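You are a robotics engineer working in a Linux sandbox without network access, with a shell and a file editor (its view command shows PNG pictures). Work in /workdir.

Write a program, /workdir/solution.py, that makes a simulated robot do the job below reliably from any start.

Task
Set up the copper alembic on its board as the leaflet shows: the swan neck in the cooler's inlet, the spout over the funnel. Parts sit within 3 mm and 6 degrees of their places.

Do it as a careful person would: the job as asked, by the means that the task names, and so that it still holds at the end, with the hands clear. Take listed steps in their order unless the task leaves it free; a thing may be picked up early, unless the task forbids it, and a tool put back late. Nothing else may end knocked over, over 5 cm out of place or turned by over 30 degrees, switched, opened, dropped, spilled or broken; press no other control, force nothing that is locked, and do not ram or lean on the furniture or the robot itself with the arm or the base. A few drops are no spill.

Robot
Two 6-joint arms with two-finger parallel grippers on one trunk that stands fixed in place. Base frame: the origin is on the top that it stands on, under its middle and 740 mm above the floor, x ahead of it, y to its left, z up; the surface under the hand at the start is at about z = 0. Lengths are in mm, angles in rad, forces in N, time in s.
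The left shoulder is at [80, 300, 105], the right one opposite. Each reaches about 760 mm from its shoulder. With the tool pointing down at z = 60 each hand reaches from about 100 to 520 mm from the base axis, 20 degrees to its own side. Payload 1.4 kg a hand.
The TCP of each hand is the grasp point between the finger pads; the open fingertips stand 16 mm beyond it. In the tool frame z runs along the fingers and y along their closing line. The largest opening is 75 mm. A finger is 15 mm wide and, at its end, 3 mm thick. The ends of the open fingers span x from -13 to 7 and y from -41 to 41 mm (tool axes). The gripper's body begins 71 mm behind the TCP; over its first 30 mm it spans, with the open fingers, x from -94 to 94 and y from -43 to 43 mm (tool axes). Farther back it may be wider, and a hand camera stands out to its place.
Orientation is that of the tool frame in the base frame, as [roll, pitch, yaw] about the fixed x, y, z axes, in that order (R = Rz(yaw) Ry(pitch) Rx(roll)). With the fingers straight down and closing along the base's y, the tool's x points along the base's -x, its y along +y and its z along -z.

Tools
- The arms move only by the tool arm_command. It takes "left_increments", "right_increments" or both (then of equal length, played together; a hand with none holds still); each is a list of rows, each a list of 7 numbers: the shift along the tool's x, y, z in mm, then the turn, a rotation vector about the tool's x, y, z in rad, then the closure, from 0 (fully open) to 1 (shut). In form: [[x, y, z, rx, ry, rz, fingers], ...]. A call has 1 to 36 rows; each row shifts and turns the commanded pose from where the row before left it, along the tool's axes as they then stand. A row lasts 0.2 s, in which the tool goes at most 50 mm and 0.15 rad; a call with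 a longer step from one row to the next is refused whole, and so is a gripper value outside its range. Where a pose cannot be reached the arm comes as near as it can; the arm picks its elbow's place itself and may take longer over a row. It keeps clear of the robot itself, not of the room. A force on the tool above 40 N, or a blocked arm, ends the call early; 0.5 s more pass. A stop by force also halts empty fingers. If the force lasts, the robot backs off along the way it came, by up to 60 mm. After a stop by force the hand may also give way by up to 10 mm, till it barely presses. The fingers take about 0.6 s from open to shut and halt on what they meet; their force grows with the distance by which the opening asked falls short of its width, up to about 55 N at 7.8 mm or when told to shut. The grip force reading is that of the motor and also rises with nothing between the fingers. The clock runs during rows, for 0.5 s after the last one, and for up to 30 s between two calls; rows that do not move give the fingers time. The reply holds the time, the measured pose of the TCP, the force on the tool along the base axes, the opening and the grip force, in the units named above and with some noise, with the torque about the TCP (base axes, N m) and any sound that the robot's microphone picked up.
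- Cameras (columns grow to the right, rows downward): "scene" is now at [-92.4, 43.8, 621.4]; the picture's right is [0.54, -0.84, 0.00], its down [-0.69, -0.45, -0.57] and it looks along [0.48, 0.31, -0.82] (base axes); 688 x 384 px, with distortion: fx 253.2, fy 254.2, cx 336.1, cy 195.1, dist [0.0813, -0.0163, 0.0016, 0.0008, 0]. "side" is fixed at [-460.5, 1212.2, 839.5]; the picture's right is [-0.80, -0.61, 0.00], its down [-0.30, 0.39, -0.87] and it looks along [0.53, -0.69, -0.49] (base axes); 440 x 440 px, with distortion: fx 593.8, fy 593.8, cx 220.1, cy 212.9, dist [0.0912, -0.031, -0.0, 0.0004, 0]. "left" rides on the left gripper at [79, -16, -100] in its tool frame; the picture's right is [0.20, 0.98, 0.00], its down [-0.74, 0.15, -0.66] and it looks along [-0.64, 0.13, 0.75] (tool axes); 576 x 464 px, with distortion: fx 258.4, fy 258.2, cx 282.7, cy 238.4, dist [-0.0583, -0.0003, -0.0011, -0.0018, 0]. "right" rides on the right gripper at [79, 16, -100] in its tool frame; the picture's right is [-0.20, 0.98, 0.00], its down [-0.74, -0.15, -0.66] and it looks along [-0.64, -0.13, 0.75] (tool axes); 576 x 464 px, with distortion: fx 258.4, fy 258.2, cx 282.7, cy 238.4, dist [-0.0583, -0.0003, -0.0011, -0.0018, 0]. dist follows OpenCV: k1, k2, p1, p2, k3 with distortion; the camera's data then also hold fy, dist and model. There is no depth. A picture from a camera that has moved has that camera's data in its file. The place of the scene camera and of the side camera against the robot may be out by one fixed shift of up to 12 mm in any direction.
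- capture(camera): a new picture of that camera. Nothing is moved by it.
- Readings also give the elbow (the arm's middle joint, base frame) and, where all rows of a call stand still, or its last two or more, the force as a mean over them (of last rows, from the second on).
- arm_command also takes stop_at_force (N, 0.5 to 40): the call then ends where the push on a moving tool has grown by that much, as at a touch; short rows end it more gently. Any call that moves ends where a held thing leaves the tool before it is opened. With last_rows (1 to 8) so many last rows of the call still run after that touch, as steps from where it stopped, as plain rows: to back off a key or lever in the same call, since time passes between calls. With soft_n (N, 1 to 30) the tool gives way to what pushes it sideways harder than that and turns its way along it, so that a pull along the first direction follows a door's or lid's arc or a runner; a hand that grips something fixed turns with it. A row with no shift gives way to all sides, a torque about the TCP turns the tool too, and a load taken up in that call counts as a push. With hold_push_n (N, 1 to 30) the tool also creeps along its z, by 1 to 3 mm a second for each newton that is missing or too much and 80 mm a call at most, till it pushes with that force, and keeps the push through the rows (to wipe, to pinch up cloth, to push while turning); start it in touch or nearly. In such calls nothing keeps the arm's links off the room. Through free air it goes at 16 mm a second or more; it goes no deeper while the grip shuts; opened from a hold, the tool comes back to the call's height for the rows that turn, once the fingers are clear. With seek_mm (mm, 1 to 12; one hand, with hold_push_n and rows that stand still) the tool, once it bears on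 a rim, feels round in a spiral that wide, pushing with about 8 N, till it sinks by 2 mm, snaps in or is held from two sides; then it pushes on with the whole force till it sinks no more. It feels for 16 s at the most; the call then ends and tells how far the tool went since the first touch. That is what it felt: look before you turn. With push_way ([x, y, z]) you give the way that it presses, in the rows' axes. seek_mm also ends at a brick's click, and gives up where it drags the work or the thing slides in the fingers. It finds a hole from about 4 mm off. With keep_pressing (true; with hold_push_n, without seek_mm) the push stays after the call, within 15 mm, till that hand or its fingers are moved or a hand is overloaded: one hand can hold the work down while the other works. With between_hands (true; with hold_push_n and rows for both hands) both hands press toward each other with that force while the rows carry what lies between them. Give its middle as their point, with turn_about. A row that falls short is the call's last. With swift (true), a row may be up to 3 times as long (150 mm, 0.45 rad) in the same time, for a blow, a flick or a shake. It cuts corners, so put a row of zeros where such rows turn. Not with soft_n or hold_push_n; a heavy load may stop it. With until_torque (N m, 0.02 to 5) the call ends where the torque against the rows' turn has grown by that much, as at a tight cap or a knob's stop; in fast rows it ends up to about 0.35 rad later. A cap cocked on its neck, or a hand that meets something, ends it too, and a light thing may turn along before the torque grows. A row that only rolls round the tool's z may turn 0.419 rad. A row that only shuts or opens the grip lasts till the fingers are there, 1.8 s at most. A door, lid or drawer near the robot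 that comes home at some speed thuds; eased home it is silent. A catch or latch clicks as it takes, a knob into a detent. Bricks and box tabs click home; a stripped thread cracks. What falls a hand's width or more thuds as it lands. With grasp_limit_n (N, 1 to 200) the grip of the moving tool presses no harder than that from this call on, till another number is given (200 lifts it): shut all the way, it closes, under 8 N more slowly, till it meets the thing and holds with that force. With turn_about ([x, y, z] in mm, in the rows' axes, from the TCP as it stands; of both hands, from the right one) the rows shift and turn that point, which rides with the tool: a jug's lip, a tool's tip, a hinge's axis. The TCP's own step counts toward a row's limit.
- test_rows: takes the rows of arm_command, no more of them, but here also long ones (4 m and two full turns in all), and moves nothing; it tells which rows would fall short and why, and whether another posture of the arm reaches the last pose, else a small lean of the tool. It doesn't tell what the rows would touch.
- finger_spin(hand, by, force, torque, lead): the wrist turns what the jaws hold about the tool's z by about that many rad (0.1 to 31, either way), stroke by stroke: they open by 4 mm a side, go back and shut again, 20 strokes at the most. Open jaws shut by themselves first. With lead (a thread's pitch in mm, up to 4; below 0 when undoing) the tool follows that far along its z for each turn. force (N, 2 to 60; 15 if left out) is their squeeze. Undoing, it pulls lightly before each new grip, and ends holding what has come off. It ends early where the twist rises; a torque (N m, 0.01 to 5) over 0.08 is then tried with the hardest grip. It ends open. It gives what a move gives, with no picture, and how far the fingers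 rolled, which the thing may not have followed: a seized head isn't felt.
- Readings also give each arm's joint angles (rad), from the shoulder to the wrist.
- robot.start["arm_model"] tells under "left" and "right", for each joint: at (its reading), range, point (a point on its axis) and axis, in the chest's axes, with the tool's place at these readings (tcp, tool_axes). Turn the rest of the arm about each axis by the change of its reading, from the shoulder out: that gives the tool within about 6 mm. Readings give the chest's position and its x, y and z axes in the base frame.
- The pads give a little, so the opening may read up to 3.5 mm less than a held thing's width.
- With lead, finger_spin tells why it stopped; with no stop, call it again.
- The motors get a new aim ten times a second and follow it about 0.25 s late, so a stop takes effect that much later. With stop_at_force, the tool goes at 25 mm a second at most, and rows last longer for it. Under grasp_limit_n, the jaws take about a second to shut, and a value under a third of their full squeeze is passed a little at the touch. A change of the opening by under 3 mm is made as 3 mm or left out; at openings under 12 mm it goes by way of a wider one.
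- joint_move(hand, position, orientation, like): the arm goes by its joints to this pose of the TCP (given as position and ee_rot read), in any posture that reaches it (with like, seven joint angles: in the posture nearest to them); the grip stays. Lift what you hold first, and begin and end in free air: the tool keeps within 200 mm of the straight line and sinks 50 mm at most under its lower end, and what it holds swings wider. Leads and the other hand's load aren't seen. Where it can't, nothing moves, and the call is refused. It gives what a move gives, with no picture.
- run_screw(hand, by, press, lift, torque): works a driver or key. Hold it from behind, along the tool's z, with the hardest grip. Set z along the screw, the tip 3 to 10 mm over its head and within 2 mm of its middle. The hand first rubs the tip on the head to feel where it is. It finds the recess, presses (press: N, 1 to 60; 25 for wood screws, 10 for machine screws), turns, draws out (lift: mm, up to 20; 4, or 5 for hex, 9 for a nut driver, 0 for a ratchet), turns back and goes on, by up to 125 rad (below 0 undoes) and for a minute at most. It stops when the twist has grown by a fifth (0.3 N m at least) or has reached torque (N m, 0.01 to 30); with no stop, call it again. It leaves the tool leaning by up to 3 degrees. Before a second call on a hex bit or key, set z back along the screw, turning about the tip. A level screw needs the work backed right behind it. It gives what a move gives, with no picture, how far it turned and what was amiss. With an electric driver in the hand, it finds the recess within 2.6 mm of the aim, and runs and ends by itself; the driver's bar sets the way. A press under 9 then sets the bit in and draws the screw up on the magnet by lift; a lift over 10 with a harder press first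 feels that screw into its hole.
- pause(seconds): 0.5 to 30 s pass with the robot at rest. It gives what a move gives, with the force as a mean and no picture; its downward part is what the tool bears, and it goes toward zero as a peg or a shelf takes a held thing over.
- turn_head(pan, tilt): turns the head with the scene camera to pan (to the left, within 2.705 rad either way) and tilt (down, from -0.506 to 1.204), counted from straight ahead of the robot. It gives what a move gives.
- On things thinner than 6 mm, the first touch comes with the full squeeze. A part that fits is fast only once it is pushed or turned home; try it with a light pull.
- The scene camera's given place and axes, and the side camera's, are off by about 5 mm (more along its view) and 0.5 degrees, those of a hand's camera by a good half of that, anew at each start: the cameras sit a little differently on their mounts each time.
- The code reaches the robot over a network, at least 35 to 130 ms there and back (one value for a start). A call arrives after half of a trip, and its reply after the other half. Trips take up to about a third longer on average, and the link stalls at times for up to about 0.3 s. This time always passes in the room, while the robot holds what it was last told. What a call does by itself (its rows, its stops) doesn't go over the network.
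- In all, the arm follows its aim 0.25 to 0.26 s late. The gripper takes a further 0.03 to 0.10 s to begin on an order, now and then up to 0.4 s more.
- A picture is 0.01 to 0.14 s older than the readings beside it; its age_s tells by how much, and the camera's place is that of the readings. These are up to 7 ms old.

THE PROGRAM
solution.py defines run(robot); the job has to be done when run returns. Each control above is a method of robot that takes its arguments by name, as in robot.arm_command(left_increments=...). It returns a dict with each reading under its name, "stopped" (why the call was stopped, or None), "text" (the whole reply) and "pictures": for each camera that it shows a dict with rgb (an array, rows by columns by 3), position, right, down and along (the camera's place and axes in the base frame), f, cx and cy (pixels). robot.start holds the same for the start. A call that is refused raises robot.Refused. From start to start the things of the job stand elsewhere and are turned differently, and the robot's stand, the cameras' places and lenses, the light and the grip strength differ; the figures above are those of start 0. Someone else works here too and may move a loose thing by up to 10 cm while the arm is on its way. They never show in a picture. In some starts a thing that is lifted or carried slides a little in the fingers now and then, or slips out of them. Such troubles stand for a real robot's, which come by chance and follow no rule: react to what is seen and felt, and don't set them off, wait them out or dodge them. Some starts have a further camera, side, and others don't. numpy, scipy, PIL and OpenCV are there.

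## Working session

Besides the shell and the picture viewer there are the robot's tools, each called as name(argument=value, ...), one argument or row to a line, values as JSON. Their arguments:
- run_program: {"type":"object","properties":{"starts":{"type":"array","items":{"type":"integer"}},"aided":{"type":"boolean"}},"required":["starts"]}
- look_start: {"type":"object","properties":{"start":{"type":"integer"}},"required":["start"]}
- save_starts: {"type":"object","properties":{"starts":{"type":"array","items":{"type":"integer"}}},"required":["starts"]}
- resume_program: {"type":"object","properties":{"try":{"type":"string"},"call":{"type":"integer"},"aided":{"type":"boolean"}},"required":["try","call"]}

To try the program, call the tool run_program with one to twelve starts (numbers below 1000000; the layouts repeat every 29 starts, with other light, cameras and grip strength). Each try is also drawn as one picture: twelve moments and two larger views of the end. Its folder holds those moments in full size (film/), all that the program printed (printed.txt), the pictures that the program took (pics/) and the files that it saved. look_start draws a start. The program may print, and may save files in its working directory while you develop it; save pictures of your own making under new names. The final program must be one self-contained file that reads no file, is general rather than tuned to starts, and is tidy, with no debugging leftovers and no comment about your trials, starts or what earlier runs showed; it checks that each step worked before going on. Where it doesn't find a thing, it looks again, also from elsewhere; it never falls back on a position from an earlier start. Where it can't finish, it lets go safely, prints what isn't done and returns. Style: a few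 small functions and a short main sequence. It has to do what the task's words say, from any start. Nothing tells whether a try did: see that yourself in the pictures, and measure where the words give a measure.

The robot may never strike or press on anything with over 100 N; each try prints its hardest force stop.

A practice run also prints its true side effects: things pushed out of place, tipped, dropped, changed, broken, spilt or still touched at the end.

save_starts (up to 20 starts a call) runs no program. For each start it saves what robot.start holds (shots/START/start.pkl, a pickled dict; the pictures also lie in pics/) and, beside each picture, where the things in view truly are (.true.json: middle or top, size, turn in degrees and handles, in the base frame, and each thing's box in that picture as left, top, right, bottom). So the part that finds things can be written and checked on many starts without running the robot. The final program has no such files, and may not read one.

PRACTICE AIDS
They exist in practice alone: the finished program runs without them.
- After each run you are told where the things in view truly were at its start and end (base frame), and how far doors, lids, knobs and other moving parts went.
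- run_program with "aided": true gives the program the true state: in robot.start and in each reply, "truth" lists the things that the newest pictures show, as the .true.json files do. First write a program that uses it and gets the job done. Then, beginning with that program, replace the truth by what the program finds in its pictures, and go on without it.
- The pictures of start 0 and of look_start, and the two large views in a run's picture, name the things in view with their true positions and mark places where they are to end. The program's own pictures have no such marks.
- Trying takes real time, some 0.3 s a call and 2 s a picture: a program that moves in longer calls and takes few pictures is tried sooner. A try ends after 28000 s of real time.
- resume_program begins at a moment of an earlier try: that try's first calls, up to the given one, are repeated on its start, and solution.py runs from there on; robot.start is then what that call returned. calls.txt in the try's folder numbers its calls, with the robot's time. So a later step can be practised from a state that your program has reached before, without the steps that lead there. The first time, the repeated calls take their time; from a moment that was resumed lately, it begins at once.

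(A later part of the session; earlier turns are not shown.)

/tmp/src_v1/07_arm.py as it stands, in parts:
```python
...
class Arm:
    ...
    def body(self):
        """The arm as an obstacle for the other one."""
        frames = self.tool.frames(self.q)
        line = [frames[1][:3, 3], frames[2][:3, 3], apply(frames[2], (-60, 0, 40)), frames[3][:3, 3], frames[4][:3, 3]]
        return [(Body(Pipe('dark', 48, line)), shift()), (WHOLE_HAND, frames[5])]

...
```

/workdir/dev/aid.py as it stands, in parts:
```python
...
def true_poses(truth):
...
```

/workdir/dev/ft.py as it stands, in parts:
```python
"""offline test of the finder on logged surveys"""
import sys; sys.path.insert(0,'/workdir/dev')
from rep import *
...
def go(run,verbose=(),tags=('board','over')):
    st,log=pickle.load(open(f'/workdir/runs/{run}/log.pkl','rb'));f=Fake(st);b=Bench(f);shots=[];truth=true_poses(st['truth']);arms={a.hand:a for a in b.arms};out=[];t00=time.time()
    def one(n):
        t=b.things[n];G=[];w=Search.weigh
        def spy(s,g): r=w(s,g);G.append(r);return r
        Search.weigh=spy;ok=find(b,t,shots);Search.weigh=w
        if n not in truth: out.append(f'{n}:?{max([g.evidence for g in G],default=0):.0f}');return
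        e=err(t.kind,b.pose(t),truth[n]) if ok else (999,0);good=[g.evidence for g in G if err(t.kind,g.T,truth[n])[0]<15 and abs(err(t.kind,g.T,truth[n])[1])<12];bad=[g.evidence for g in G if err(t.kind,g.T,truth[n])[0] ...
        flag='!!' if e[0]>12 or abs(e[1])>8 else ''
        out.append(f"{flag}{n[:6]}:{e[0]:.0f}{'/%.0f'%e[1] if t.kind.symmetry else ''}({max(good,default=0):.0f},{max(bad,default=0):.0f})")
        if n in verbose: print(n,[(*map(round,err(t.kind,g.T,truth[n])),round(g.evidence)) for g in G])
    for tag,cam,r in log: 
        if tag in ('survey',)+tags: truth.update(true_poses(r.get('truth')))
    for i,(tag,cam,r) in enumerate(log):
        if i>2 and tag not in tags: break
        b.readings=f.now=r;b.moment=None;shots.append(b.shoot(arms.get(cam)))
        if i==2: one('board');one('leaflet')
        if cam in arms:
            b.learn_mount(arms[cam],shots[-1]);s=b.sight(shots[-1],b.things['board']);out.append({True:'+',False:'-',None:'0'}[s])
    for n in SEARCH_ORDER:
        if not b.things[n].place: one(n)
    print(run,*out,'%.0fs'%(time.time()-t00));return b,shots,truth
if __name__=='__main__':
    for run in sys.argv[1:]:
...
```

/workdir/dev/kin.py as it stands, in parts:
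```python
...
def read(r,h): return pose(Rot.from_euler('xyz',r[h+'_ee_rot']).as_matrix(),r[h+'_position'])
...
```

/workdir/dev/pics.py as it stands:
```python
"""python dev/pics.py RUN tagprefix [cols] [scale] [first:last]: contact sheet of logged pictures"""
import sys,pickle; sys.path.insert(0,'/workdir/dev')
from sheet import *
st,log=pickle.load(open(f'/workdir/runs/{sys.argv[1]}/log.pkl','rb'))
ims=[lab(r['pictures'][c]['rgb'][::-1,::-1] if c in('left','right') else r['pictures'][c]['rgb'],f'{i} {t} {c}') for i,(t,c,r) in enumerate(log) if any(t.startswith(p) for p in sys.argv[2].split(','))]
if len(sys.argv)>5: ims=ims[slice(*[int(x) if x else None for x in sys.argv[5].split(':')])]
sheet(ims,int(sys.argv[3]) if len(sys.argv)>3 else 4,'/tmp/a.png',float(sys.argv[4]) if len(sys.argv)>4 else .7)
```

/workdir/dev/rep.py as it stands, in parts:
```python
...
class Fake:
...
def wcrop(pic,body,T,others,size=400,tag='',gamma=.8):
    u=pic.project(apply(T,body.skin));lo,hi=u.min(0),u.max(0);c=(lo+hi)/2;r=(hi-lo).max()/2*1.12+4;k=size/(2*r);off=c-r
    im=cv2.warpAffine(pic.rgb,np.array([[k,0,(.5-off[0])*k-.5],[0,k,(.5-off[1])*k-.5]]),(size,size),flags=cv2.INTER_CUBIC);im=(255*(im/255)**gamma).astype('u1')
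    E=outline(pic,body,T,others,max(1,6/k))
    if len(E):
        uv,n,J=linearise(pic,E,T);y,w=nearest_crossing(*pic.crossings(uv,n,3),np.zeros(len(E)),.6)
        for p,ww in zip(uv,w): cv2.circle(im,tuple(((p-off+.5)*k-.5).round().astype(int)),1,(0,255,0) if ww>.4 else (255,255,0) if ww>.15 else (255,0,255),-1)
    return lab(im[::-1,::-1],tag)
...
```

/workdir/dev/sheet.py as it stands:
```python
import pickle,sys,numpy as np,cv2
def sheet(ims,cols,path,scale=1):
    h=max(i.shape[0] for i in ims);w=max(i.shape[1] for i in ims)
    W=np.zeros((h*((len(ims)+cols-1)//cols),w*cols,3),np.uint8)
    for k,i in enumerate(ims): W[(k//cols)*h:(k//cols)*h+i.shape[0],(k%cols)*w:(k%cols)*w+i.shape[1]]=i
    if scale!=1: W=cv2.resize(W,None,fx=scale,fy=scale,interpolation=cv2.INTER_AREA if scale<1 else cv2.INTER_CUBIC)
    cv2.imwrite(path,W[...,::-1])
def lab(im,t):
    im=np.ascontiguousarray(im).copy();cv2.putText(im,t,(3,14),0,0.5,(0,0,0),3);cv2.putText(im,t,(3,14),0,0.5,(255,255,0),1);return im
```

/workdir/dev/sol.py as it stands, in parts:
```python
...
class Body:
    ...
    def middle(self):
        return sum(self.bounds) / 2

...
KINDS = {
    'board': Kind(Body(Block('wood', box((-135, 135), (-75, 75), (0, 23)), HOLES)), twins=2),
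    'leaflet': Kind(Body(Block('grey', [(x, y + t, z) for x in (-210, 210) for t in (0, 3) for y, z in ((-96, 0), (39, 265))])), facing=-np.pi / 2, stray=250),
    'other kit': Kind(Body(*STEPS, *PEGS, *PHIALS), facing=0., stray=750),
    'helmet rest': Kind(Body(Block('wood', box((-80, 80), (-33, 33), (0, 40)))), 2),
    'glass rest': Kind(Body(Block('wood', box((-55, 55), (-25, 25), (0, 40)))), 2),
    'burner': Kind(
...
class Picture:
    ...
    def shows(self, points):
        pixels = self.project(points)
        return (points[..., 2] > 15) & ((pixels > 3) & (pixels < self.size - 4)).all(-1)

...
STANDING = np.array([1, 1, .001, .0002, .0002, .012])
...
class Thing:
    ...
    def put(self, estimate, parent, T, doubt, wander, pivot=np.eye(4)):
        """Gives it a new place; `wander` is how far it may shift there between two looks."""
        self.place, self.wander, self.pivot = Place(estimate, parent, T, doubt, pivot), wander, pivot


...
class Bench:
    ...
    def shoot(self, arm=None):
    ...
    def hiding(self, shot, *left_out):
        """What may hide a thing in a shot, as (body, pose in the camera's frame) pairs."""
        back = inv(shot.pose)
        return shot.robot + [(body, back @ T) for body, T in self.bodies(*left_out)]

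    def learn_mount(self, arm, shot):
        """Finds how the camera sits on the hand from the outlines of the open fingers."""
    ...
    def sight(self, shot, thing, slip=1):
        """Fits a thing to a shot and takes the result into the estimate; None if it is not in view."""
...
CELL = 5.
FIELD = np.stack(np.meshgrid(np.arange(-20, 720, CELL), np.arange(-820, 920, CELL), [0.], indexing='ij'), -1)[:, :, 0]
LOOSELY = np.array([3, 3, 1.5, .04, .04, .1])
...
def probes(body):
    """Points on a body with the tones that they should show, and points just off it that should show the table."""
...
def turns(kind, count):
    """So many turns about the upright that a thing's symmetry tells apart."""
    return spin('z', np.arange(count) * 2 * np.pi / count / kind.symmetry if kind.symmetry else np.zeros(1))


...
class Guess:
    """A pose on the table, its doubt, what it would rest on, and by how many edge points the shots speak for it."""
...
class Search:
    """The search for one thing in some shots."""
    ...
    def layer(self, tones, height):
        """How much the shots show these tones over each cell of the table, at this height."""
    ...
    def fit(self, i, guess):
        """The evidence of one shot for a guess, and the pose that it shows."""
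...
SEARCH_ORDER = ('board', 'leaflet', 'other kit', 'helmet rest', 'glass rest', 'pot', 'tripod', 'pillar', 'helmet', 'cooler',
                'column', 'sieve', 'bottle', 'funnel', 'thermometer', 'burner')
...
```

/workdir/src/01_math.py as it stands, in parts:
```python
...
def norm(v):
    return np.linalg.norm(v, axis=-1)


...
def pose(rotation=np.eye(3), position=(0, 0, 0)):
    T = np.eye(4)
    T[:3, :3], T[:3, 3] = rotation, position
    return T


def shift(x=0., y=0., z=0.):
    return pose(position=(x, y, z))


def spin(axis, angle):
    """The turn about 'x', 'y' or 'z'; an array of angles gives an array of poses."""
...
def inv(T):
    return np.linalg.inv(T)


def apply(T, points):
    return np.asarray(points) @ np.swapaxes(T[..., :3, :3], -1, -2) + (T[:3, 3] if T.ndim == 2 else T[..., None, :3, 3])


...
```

```bash
cd /workdir; export OMP_NUM_THREADS=1 OPENBLAS_NUM_THREADS=1
python - <<'E'
s=open('dev/ft.py').read()
s=s.replace("        if n not in truth: out","        if n not in ('board','leaflet') and 'W' not in truth:\n            W=b.pose(b.things['board'])@inv(truth['board']);truth.update({k:W@v for k,v in truth.items()});truth['W']=W\n        if n not in truth: out").replace("e[0]>12 or","e[0]>(9 if 'W' in truth else 25) or")
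open('dev/ft.py','w').write(s)
E
python dev/ft.py 017_start{37,52,43,31} > /tmp/o1 & python dev/ft.py 017_start{40,44,54,57} >/tmp/o2; wait; cat /tmp/o1 /tmp/o2; python dev/pics.py 017_start44 board,over 4 .6
```

```text
017_start37 board:7/0(158,-64) leafle:10/0(121,0) + + + 0 0 0 other :2/-1(136,-9) !!helmet:999/0(0,-13) glass :2/-0(36,-1) pot:2(130,-11) tripod:1/-1(243,-0) !!pillar:168(0,26) !!helmet:33/1(0,14) cooler:6/1(90,-28) column:2(179,-42) sieve:2(73,-19) bottle:8(57,7) funnel:8(36,-47) thermo:7(37,-9) burner:2(26,-2) 80s
017_start52 board:4/-1(190,0) leafle:5/-1(165,60) + + + + 0 0 0 0 other :4/0(81,-112) helmet:1/0(80,-15) glass :2/1(43,-18) pot:5(111,-6) tripod:2/1(176,-26) pillar:3(93,23) helmet:3/0(113,15) !!cooler:31/-154(59,-22) column:2(118,0) sieve:4(72,0) bottle:1(79,-28) funnel:2(74,-42) thermo:2(36,8) burner:2(54,-5) 91s
017_start43 board:5/-0(215,0) leafle:9/-1(163,0) + + + + 0 0 0 0 other :3/-0(54,-54) helmet:3/0(92,-17) glass :3/1(55,-0) pot:2(136,28) tripod:1/0(263,22) pillar:3(108,33) !!helmet:107/-148(0,48) !!cooler:11/1(175,-11) column:9(128,0) sieve:6(76,0) !!bottle:11(71,8) !!funnel:9(86,-33) !!thermo:10(50,-21) burner:9(25,-15) 79s
017_start31 board:9/0(207,-72) leafle:11/1(167,0) + + + 0 0 0 + other :4/0(52,33) helmet:1/1(65,3) glass :1/-0(42,-23) pot:7(0,19) !!tripod:6/9(215,-53) pillar:1(89,18) helmet:1/1(112,22) cooler:1/-1(99,-19) column:4(128,0) sieve:5(54,0) bottle:2(86,-8) funnel:2(61,-44) thermo:2(45,16) burner:5(51,-3) 78s
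017_start40 board:7/-0(212,-9) leafle:10/-0(156,0) + + + + + - 0 0 other :1/-1(111,-39) helmet:1/1(95,11) glass :1/1(48,-7) pot:2(155,-0) tripod:2/1(285,4) pillar:2(124,19) helmet:6/1(79,16) !!cooler:28/-156(113,-12) column:1(116,0) sieve:3(76,0) bottle:2(89,-4) funnel:3(77,-21) thermo:2(39,-6) burner:2(32,-2) 88s
017_start44 board:3/-0(200,-36) leafle:2/0(164,0) + + + + + 0 + 0 other :2/-1(47,-55) helmet:3/1(60,-28) glass :2/1(67,-22) pot:2(142,-24) tripod:1/1(253,-13) pillar:3(113,8) helmet:6/1(124,28) !!cooler:3/-27(73,-26) column:1(145,0) sieve:1(61,0) bottle:9(21,-12) funnel:3(100,-33) thermo:3(45,-22) !!burner:999(14,7) 86s
017_start54 board:11/0(157,-5) leafle:14/1(121,0) + + + + 0 + + + other :7/-1(83,-27) !!helmet:999/0(-3,-17) glass :2/-0(56,-1) pot:2(126,30) tripod:2/0(150,-18) !!pillar:59(0,42) helmet:4/0(0,23) !!cooler:8/-15(147,-49) column:3(196,-54) sieve:4(84,0) bottle:3(63,-10) funnel:4(38,-45) thermo:3(42,-22) burner:4(39,-0) 83s
017_start57 board:11/-0(234,-30) leafle:10/-0(173,73) + + + + + 0 0 other :8/1(66,-134) helmet:3/1(74,-24) glass :4/1(40,-13) pot:3(97,27) tripod:2/1(240,-4) pillar:4(84,22) helmet:1/1(98,27) cooler:2/0(121,-34) column:3(112,0) sieve:3(48,0) bottle:3(48,4) funnel:2(76,-46) thermo:5(44,12) burner:1(51,-1) 68s
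```

View /tmp/a.png

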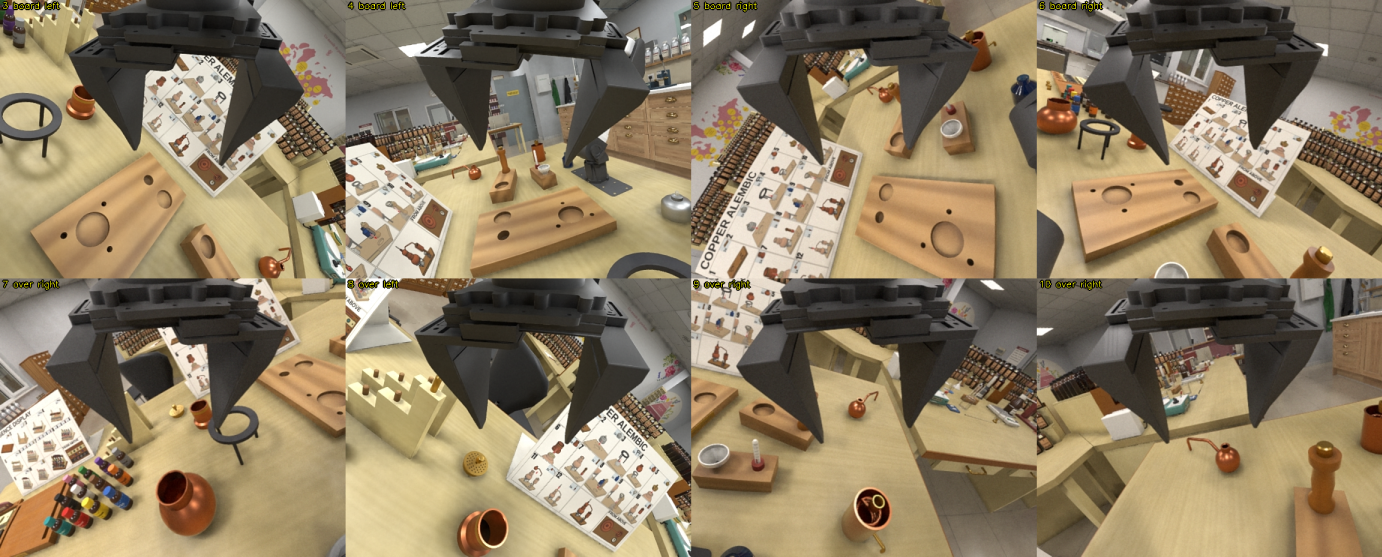

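```bash
cd /workdir; export OMP_NUM_THREADS=1 OPENBLAS_NUM_THREADS=1; cat > dev/fd.py <<'E'
"""python dev/fd.py RUN name: draws the true pose of a thing (aligned by the board) with edge weights in all survey shots"""
import sys; sys.path.insert(0,'/workdir/dev')
from ft import *
def load(run,tags=('board','over')):
    st,log=pickle.load(open(f'/workdir/runs/{run}/log.pkl','rb'));f=Fake(st);b=Bench(f);shots=[];truth=true_poses(st['truth']);arms={a.hand:a for a in b.arms}
    for tag,cam,r in log: truth.update(true_poses(r.get('truth')))
    for n,T in truth.items(): b.things[n].put(b.estimate,None,T,np.array([1,1,3 if n=='helmet' else .5,.02,.02,.02]),STANDING)
    for i,(tag,cam,r) in enumerate(log):
        if i>2 and tag not in tags: break
        b.readings=f.now=r;b.moment=None;shots.append(b.shoot(arms.get(cam)))
        if cam in arms: b.learn_mount(arms[cam],shots[-1])
        for n in ('board','tripod','pot','glass rest','cooler','helmet','column','pillar'): 
            if n in truth: b.sight(shots[-1],b.things[n])
    return b,shots,truth
if __name__=='__main__':
    ims=[]
    for arg in sys.argv[1:]:
        run,n=arg.split(':');n=n.replace('_',' ');b,shots,truth=load(run);t=b.things[n];S=Search(b,t,shots);row=[]
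        for i,sh in enumerate(shots):
            E=inv(sh.pose)@b.pose(t)
            if not sh.picture.shows(apply(E,t.body.middle[None]))[0]: continue
            e,T=S.fit(i,Guess(b.pose(t),LOOSELY*.5))[:2]
            if e: row.append((-abs(e),wcrop(sh.picture,t.body,inv(sh.pose)@T,S.hiding[i],260,'%d %s e%.0f'%(i,n[:6],e))))
        row=[r[1] for r in sorted(row,key=lambda r:r[0])][:5];ims+=row+[np.zeros((260,260,3),'u1')]*(5-len(row))
    sheet(ims,5,'/tmp/a.png')
E
python dev/fd.py 017_start37:helmet_rest 017_start54:helmet_rest 017_start44:burner 017_start43:helmet 017_start52:cooler
```

```text
(no output)
```

View /tmp/a.png

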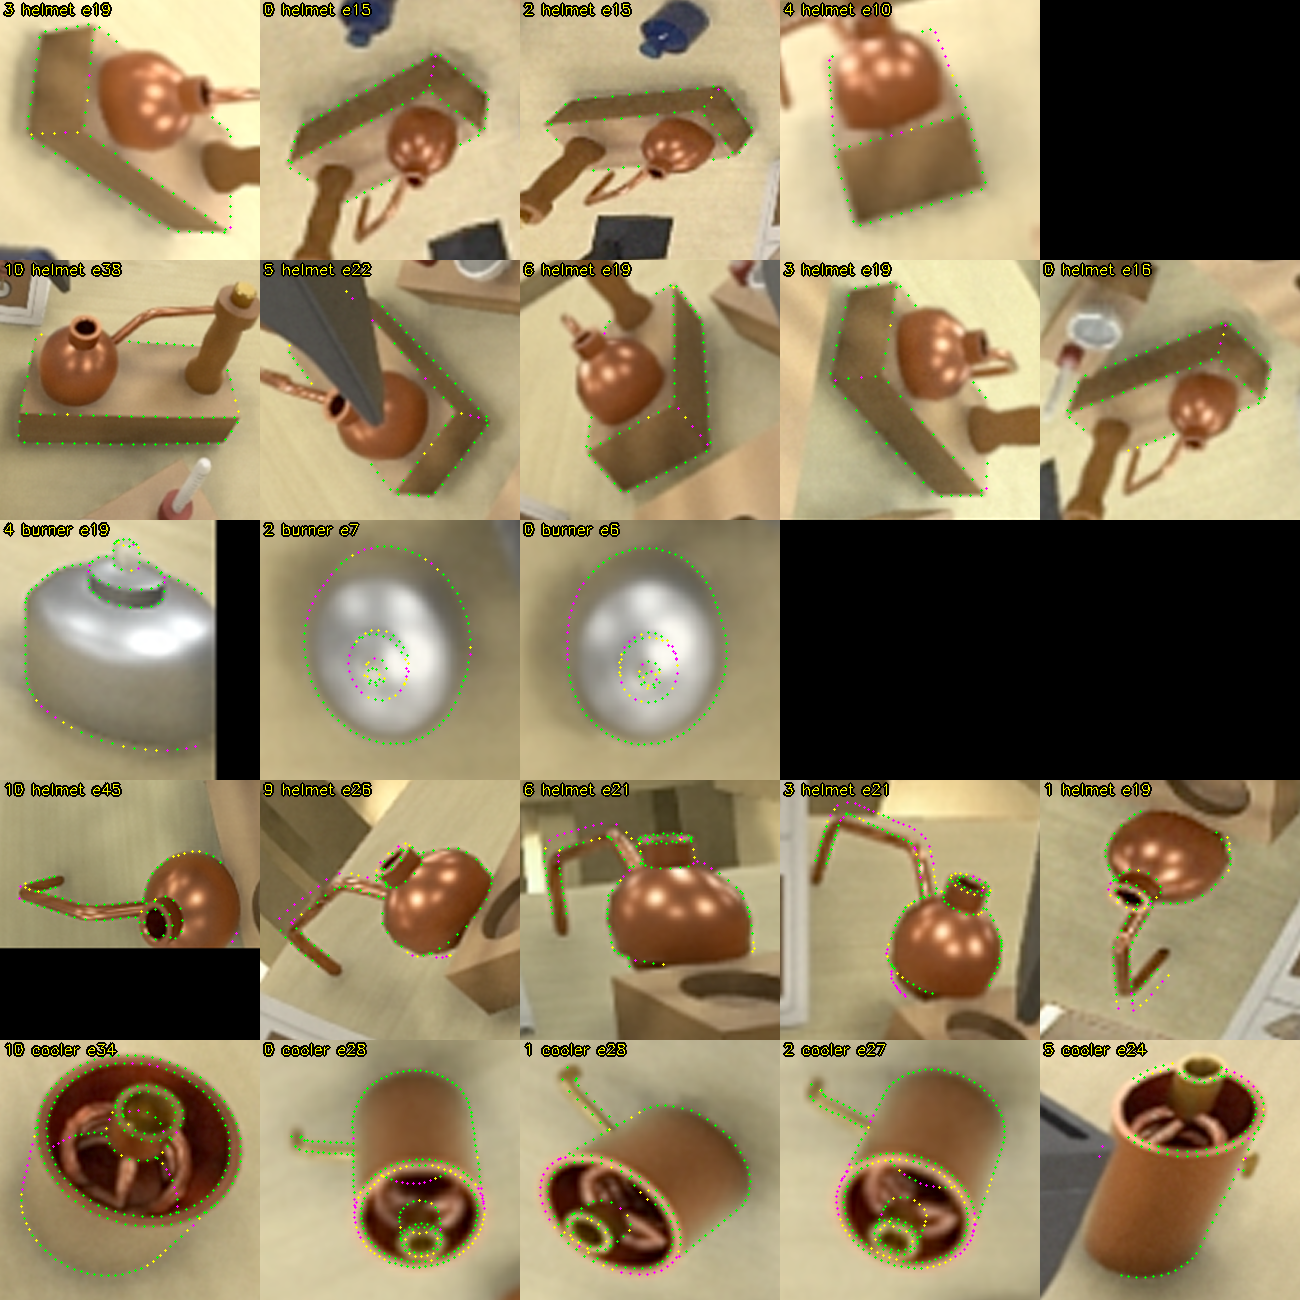

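```bash
cd /workdir; export OMP_NUM_THREADS=1 OPENBLAS_NUM_THREADS=1; cat > dev/prop.py <<'E'
"""rank of the true place among the colour proposals"""
import sys; sys.path.insert(0,'/workdir/dev')
from fd import *
def cached(run):
    p=f'/tmp/{run}.pkl'
    if not os.path.exists(p):
        b,shots,truth=load(run);b.robot=None;pickle.dump((b,shots,truth),open(p,'wb'))
    b,shots,truth=pickle.load(open(p,'rb'))
    for n,t in b.things.items(): t.kind=KINDS[n];t.body=t.kind.body
    return b,shots,truth
def maps(S,stances,variants):
    def share(stance, points, tones):
        cells = np.round(apply(stance, points) / (CELL, CELL, 8)).astype(int)
        return sum(np.roll(S.layer(tone, 8 * z), (-x, -y), (0, 1)) for (x, y, z), tone in zip(cells, tones)) / len(cells)
    (P,tones),A=probes(S.thing.body);best=np.zeros((len(variants),)+FIELD.shape[:2],'f4');which=np.zeros(best.shape,int)
    for i,st in enumerate(stances):
        a,b_,c=share(st,P,tones),share(st,P,['wood copper brass grey dark blue']*len(P)),share(st,*A)
        sc=np.array([v(a,b_,c) for v in variants]);which=np.where(sc>best,i,which);best=np.maximum(best,sc)
    return best,which
V=[lambda a,f,c:a**3*c,lambda a,f,c:a*f*c,lambda a,f,c:(a+.2*f)*f*c,lambda a,f,c:(a+.2*f)*f*f*c,lambda a,f,c:(a+.2*f)*f*c*c,lambda a,f,c:a*(f+c-1).clip(0)]
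if __name__=='__main__':
  for run in sys.argv[1:]:
    b,shots,truth=cached(run);P={n:b.pose(t) for n,t in b.things.items() if t.place};places={n:t.place for n,t in b.things.items()};rows=[[] for v in V]
    for t in b.things.values(): t.place=None
    for n in SEARCH_ORDER:
        t=b.things[n];k=t.kind
        if n in P and n not in('board','leaflet','pillar','funnel','thermometer') and P[n][2,3]<10:
            S=Search(b,t,shots);steps = turns(k, int(np.clip(k.body.radius, 36, 72)) // max(k.symmetry, 1))
            stances = (steps if k.facing is None else spin('z', k.facing + np.linspace(-.16, .16, 5))) @ k.rest
            for row,best,which in zip(rows,*maps(S,stances,V)):
                best*=np.abs(FIELD[..., 1] - P['board'][1, 3]) < k.stray
                peaks = np.argwhere((best == cv2.dilate(best, np.ones((7, 7)))) & (best > .001))
                c=list(islice(filter(S.has_room,[shift(*FIELD[x, y]) @ stances[which[x, y]] for x, y in sorted(peaks, key=lambda peak: -best[tuple(peak)])]),9))
                hit=[(i,norm(T[:2,3]-P[n][:2,3]),abs(err(k,T,P[n])[1])) for i,T in enumerate(c) if norm(T[:2,3]-P[n][:2,3])<25]
                row.append('%s:%d,%2.0f%s'%(n[:3],*hit[0][:2],'/%2.0f'%hit[0][2] if n in('helmet','helmet rest','glass rest') else '') if hit else '%s:XXXX'%n[:3])
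        t.place=places[n]
    print(run)
    for r in rows: print('  ',*r)
E
python dev/prop.py 017_start{37,52,43,31} > /tmp/o1 & python dev/prop.py 017_start{40,44,54,57} >/tmp/o2; wait; cat /tmp/o1 /tmp/o2
```

```text
017_start37
   oth:0, 5 hel:0, 5/32 gla:0, 5/ 1 pot:0, 4 tri:1, 5 coo:0, 6 col:0, 9 sie:0, 3 bot:0, 4 bur:0, 7
   oth:0, 5 hel:0,20/17 gla:0, 1/ 1 pot:0, 4 tri:1, 5 coo:0, 2 col:0, 3 sie:0, 3 bot:0, 4 bur:0, 7
   oth:0, 5 hel:0,20/17 gla:0, 1/ 1 pot:0, 4 tri:2, 3 coo:0, 2 col:0, 3 sie:0, 3 bot:0, 4 bur:0, 7
   oth:0, 5 hel:0,20/17 gla:0, 1/ 1 pot:0, 4 tri:1, 3 coo:0, 2 col:0, 3 sie:0, 3 bot:0, 4 bur:0, 7
   oth:0, 5 hel:XXXX gla:0, 1/ 1 pot:0, 4 tri:0, 3 coo:1,12 col:0, 3 sie:0, 3 bot:0, 4 bur:0, 7
   oth:0, 5 hel:0,20/17 gla:0, 1/ 1 pot:0, 4 tri:1, 3 coo:0, 2 col:0, 3 sie:0, 3 bot:0, 4 bur:0, 7
017_start52
   oth:0, 5 hel:0,19/ 6 gla:0, 3/ 1 pot:0, 3 tri:0, 2 hel:1,13/ 1 coo:1, 5 col:0, 5 sie:0, 3 bot:0, 7 bur:0, 2
   oth:0, 5 hel:0,19/ 6 gla:0, 3/ 1 pot:0, 3 tri:0, 2 hel:0, 3/ 1 coo:1, 5 col:0, 5 sie:0, 3 bot:0, 6 bur:0, 2
   oth:0, 5 hel:0,19/ 6 gla:0, 3/ 1 pot:0, 3 tri:0, 2 hel:0, 3/ 1 coo:1, 5 col:0, 5 sie:0, 3 bot:0, 6 bur:0, 2
   oth:0, 5 hel:0, 2/ 1 gla:0, 2/ 1 pot:0, 3 tri:0, 2 hel:0, 3/ 1 coo:0, 5 col:0, 5 sie:0, 3 bot:0, 6 bur:0, 2
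   oth:0, 5 hel:0,19/ 6 gla:0, 3/ 1 pot:0, 3 tri:0, 2 hel:0, 3/ 1 coo:1, 9 col:0,11 sie:0, 3 bot:0, 7 bur:0, 2
   oth:0, 5 hel:0, 2/ 1 gla:0, 3/ 1 pot:0, 3 tri:0, 2 hel:0, 3/ 1 coo:1, 5 col:0, 5 sie:0, 3 bot:0, 6 bur:0, 2
017_start43
   oth:0, 5 hel:0,14/ 9 gla:0, 3/ 7 pot:0, 8 tri:0, 5 coo:0, 3 col:0, 6 sie:0, 2 bot:0, 2 bur:0, 4
   oth:0, 5 hel:0,14/ 9 gla:0, 2/ 7 pot:0, 2 tri:0, 5 coo:0, 3 col:0, 8 sie:0, 2 bot:0, 2 bur:0, 4
   oth:0, 5 hel:0,14/ 9 gla:0, 2/ 7 pot:0, 2 tri:0, 5 coo:0, 3 col:0, 1 sie:0, 2 bot:0, 2 bur:0, 4
   oth:0, 5 hel:0,14/ 9 gla:0, 2/ 2 pot:0, 2 tri:0, 5 coo:0, 3 col:0, 1 sie:0, 2 bot:0, 2 bur:0, 4
   oth:0, 5 hel:6,24/86 gla:0, 2/ 2 pot:0,14 tri:0, 4 coo:0, 3 col:0,22 sie:0, 2 bot:0, 2 bur:0, 4
   oth:0, 5 hel:0,14/ 9 gla:0, 2/ 7 pot:0, 2 tri:0, 5 coo:0, 3 col:0, 1 sie:0, 2 bot:0, 2 bur:0, 4
017_start31
   oth:0, 5 hel:0,14/ 9 gla:0, 3/ 2 pot:0, 7 tri:1, 1 coo:0, 8 col:0, 8 sie:0, 7 bot:0, 3 bur:0, 6
   oth:0, 5 hel:0,14/ 9 gla:0, 3/ 2 pot:0, 7 tri:0, 1 coo:0, 8 col:0, 4 sie:0, 7 bot:0, 3 bur:0, 6
   oth:0, 5 hel:0,14/ 9 gla:0, 3/ 2 pot:0, 7 tri:0, 1 coo:0, 8 col:0, 4 sie:0, 7 bot:0, 3 bur:0, 6
   oth:0, 5 hel:0, 6/ 4 gla:0, 3/ 2 pot:0, 1 tri:0, 1 coo:0, 3 col:0, 4 sie:0, 4 bot:0, 3 bur:0, 6
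   oth:0, 7 hel:2,15/54 gla:0, 3/ 2 pot:0,21 tri:0, 1 coo:0,14 col:0, 3 sie:0, 7 bot:0, 3 bur:0, 6
   oth:0, 5 hel:0, 6/ 4 gla:0, 3/ 2 pot:0, 1 tri:0, 1 coo:0, 8 col:0, 4 sie:0, 7 bot:0, 3 bur:0, 6
017_start40
   oth:0, 5 hel:0,16/ 5 gla:0, 4/ 0 pot:0, 8 tri:0, 4 hel:0,12/ 3 coo:0,11 col:0, 9 sie:0, 2 bot:0, 4 bur:2, 7
   oth:0, 5 hel:0,16/10 gla:0, 4/ 0 pot:0, 8 tri:0, 4 hel:0, 8/ 3 coo:0, 6 col:0, 4 sie:0, 2 bot:0, 4 bur:1, 7
   oth:0, 5 hel:0,16/10 gla:0, 5/ 0 pot:0, 8 tri:0, 4 hel:0, 8/ 3 coo:0, 6 col:0, 4 sie:0, 2 bot:0, 4 bur:1, 7
   oth:0, 5 hel:0, 1/ 5 gla:0, 5/ 0 pot:0, 8 tri:0, 4 hel:0, 8/ 3 coo:0, 6 col:0, 4 sie:0, 2 bot:0, 4 bur:1, 7
   oth:0, 5 hel:0,18/15 gla:0, 5/ 0 pot:2, 4 tri:0, 4 hel:0, 8/ 3 coo:0, 6 col:0, 4 sie:0, 2 bot:0, 4 bur:1, 7
   oth:0, 5 hel:0,16/10 gla:0, 5/ 0 pot:0, 8 tri:0, 4 hel:0, 8/ 3 coo:0, 6 col:0, 4 sie:0, 2 bot:0, 4 bur:1, 7
017_start44
   oth:0, 5 hel:0,17/ 7 gla:0, 2/ 2 pot:0, 6 tri:0, 3 hel:1,14/ 2 coo:0, 5 col:0, 1 sie:0, 1 bot:4,10 bur:0, 7
   oth:0, 5 hel:0,17/ 7 gla:0, 2/ 2 pot:0, 2 tri:0, 3 hel:0, 8/ 2 coo:1, 5 col:0, 1 sie:0, 1 bot:6,10 bur:0, 7
   oth:0, 5 hel:0,17/12 gla:0, 2/ 2 pot:0, 2 tri:0, 3 hel:0, 8/ 2 coo:1, 5 col:0, 1 sie:0, 1 bot:8,10 bur:0, 7
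   oth:1, 0 hel:0, 3/ 2 gla:0, 2/ 2 pot:0, 2 tri:0, 3 hel:0, 8/ 2 coo:0, 5 col:0, 1 sie:0, 1 bot:XXXX bur:0, 7
   oth:0, 5 hel:0,21/ 7 gla:0, 2/ 2 pot:2, 2 tri:0, 3 hel:0, 8/ 2 coo:1, 5 col:0, 1 sie:0, 1 bot:XXXX bur:0, 7
   oth:0, 5 hel:0,17/12 gla:0, 2/ 2 pot:0, 2 tri:0, 3 hel:0, 8/ 2 coo:1, 2 col:0, 1 sie:0, 1 bot:4,10 bur:0, 7
017_start54
   oth:5, 5 hel:XXXX gla:0, 1/ 2 pot:0, 4 tri:3,11 coo:0, 5 col:0, 4 sie:0, 1 bot:0, 1 bur:0,10
   oth:3, 7 hel:0,19/19 gla:0, 4/ 4 pot:0, 4 tri:1,11 coo:0, 5 col:0, 1 sie:0, 1 bot:0, 1 bur:0,10
   oth:3, 5 hel:0,19/19 gla:0, 4/ 4 pot:0, 5 tri:0,11 coo:0, 5 col:0, 1 sie:0, 1 bot:0, 1 bur:0,10
   oth:4, 5 hel:0, 1/ 6 gla:0, 4/ 4 pot:0, 4 tri:1,11 coo:0, 5 col:0, 4 sie:0, 1 bot:0, 1 bur:0,10
   oth:2,18 hel:2,25/19 gla:0, 4/ 4 pot:4, 5 tri:0, 4 coo:0, 5 col:0, 1 sie:0, 1 bot:0, 6 bur:0,10
   oth:3, 5 hel:0, 1/ 6 gla:0, 4/ 4 pot:1, 4 tri:0,11 coo:0, 5 col:0, 4 sie:0, 1 bot:0, 1 bur:0,10
017_start57
   oth:0, 7 hel:0,15/11 gla:0, 6/ 2 pot:0, 6 tri:0, 3 hel:0, 3/ 2 coo:0, 4 col:0, 6 sie:0, 2 bot:0, 2 bur:0, 6
   oth:2, 7 hel:0,15/11 gla:0, 6/ 2 pot:0, 7 tri:0, 3 hel:0, 3/ 2 coo:0,10 col:0, 6 sie:0, 6 bot:0, 2 bur:0, 6
   oth:3, 7 hel:0,15/11 gla:0, 6/ 2 pot:0, 7 tri:0, 3 hel:0, 3/ 2 coo:0,10 col:0, 6 sie:0, 6 bot:0, 2 bur:0, 6
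   oth:XXXX hel:0,15/11 gla:0, 2/ 2 pot:0, 7 tri:0, 3 hel:0, 3/ 2 coo:0,10 col:0, 6 sie:0, 6 bot:0, 2 bur:0, 6
   oth:XXXX hel:XXXX gla:0, 6/ 2 pot:1,22 tri:0, 3 hel:0, 3/ 3 coo:0, 3 col:0, 6 sie:0, 6 bot:0, 2 bur:0, 6
   oth:XXXX hel:0,15/11 gla:0, 6/ 2 pot:0, 7 tri:0, 3 hel:0, 3/ 2 coo:0,10 col:0, 6 sie:0, 6 bot:0, 2 bur:0, 6
```

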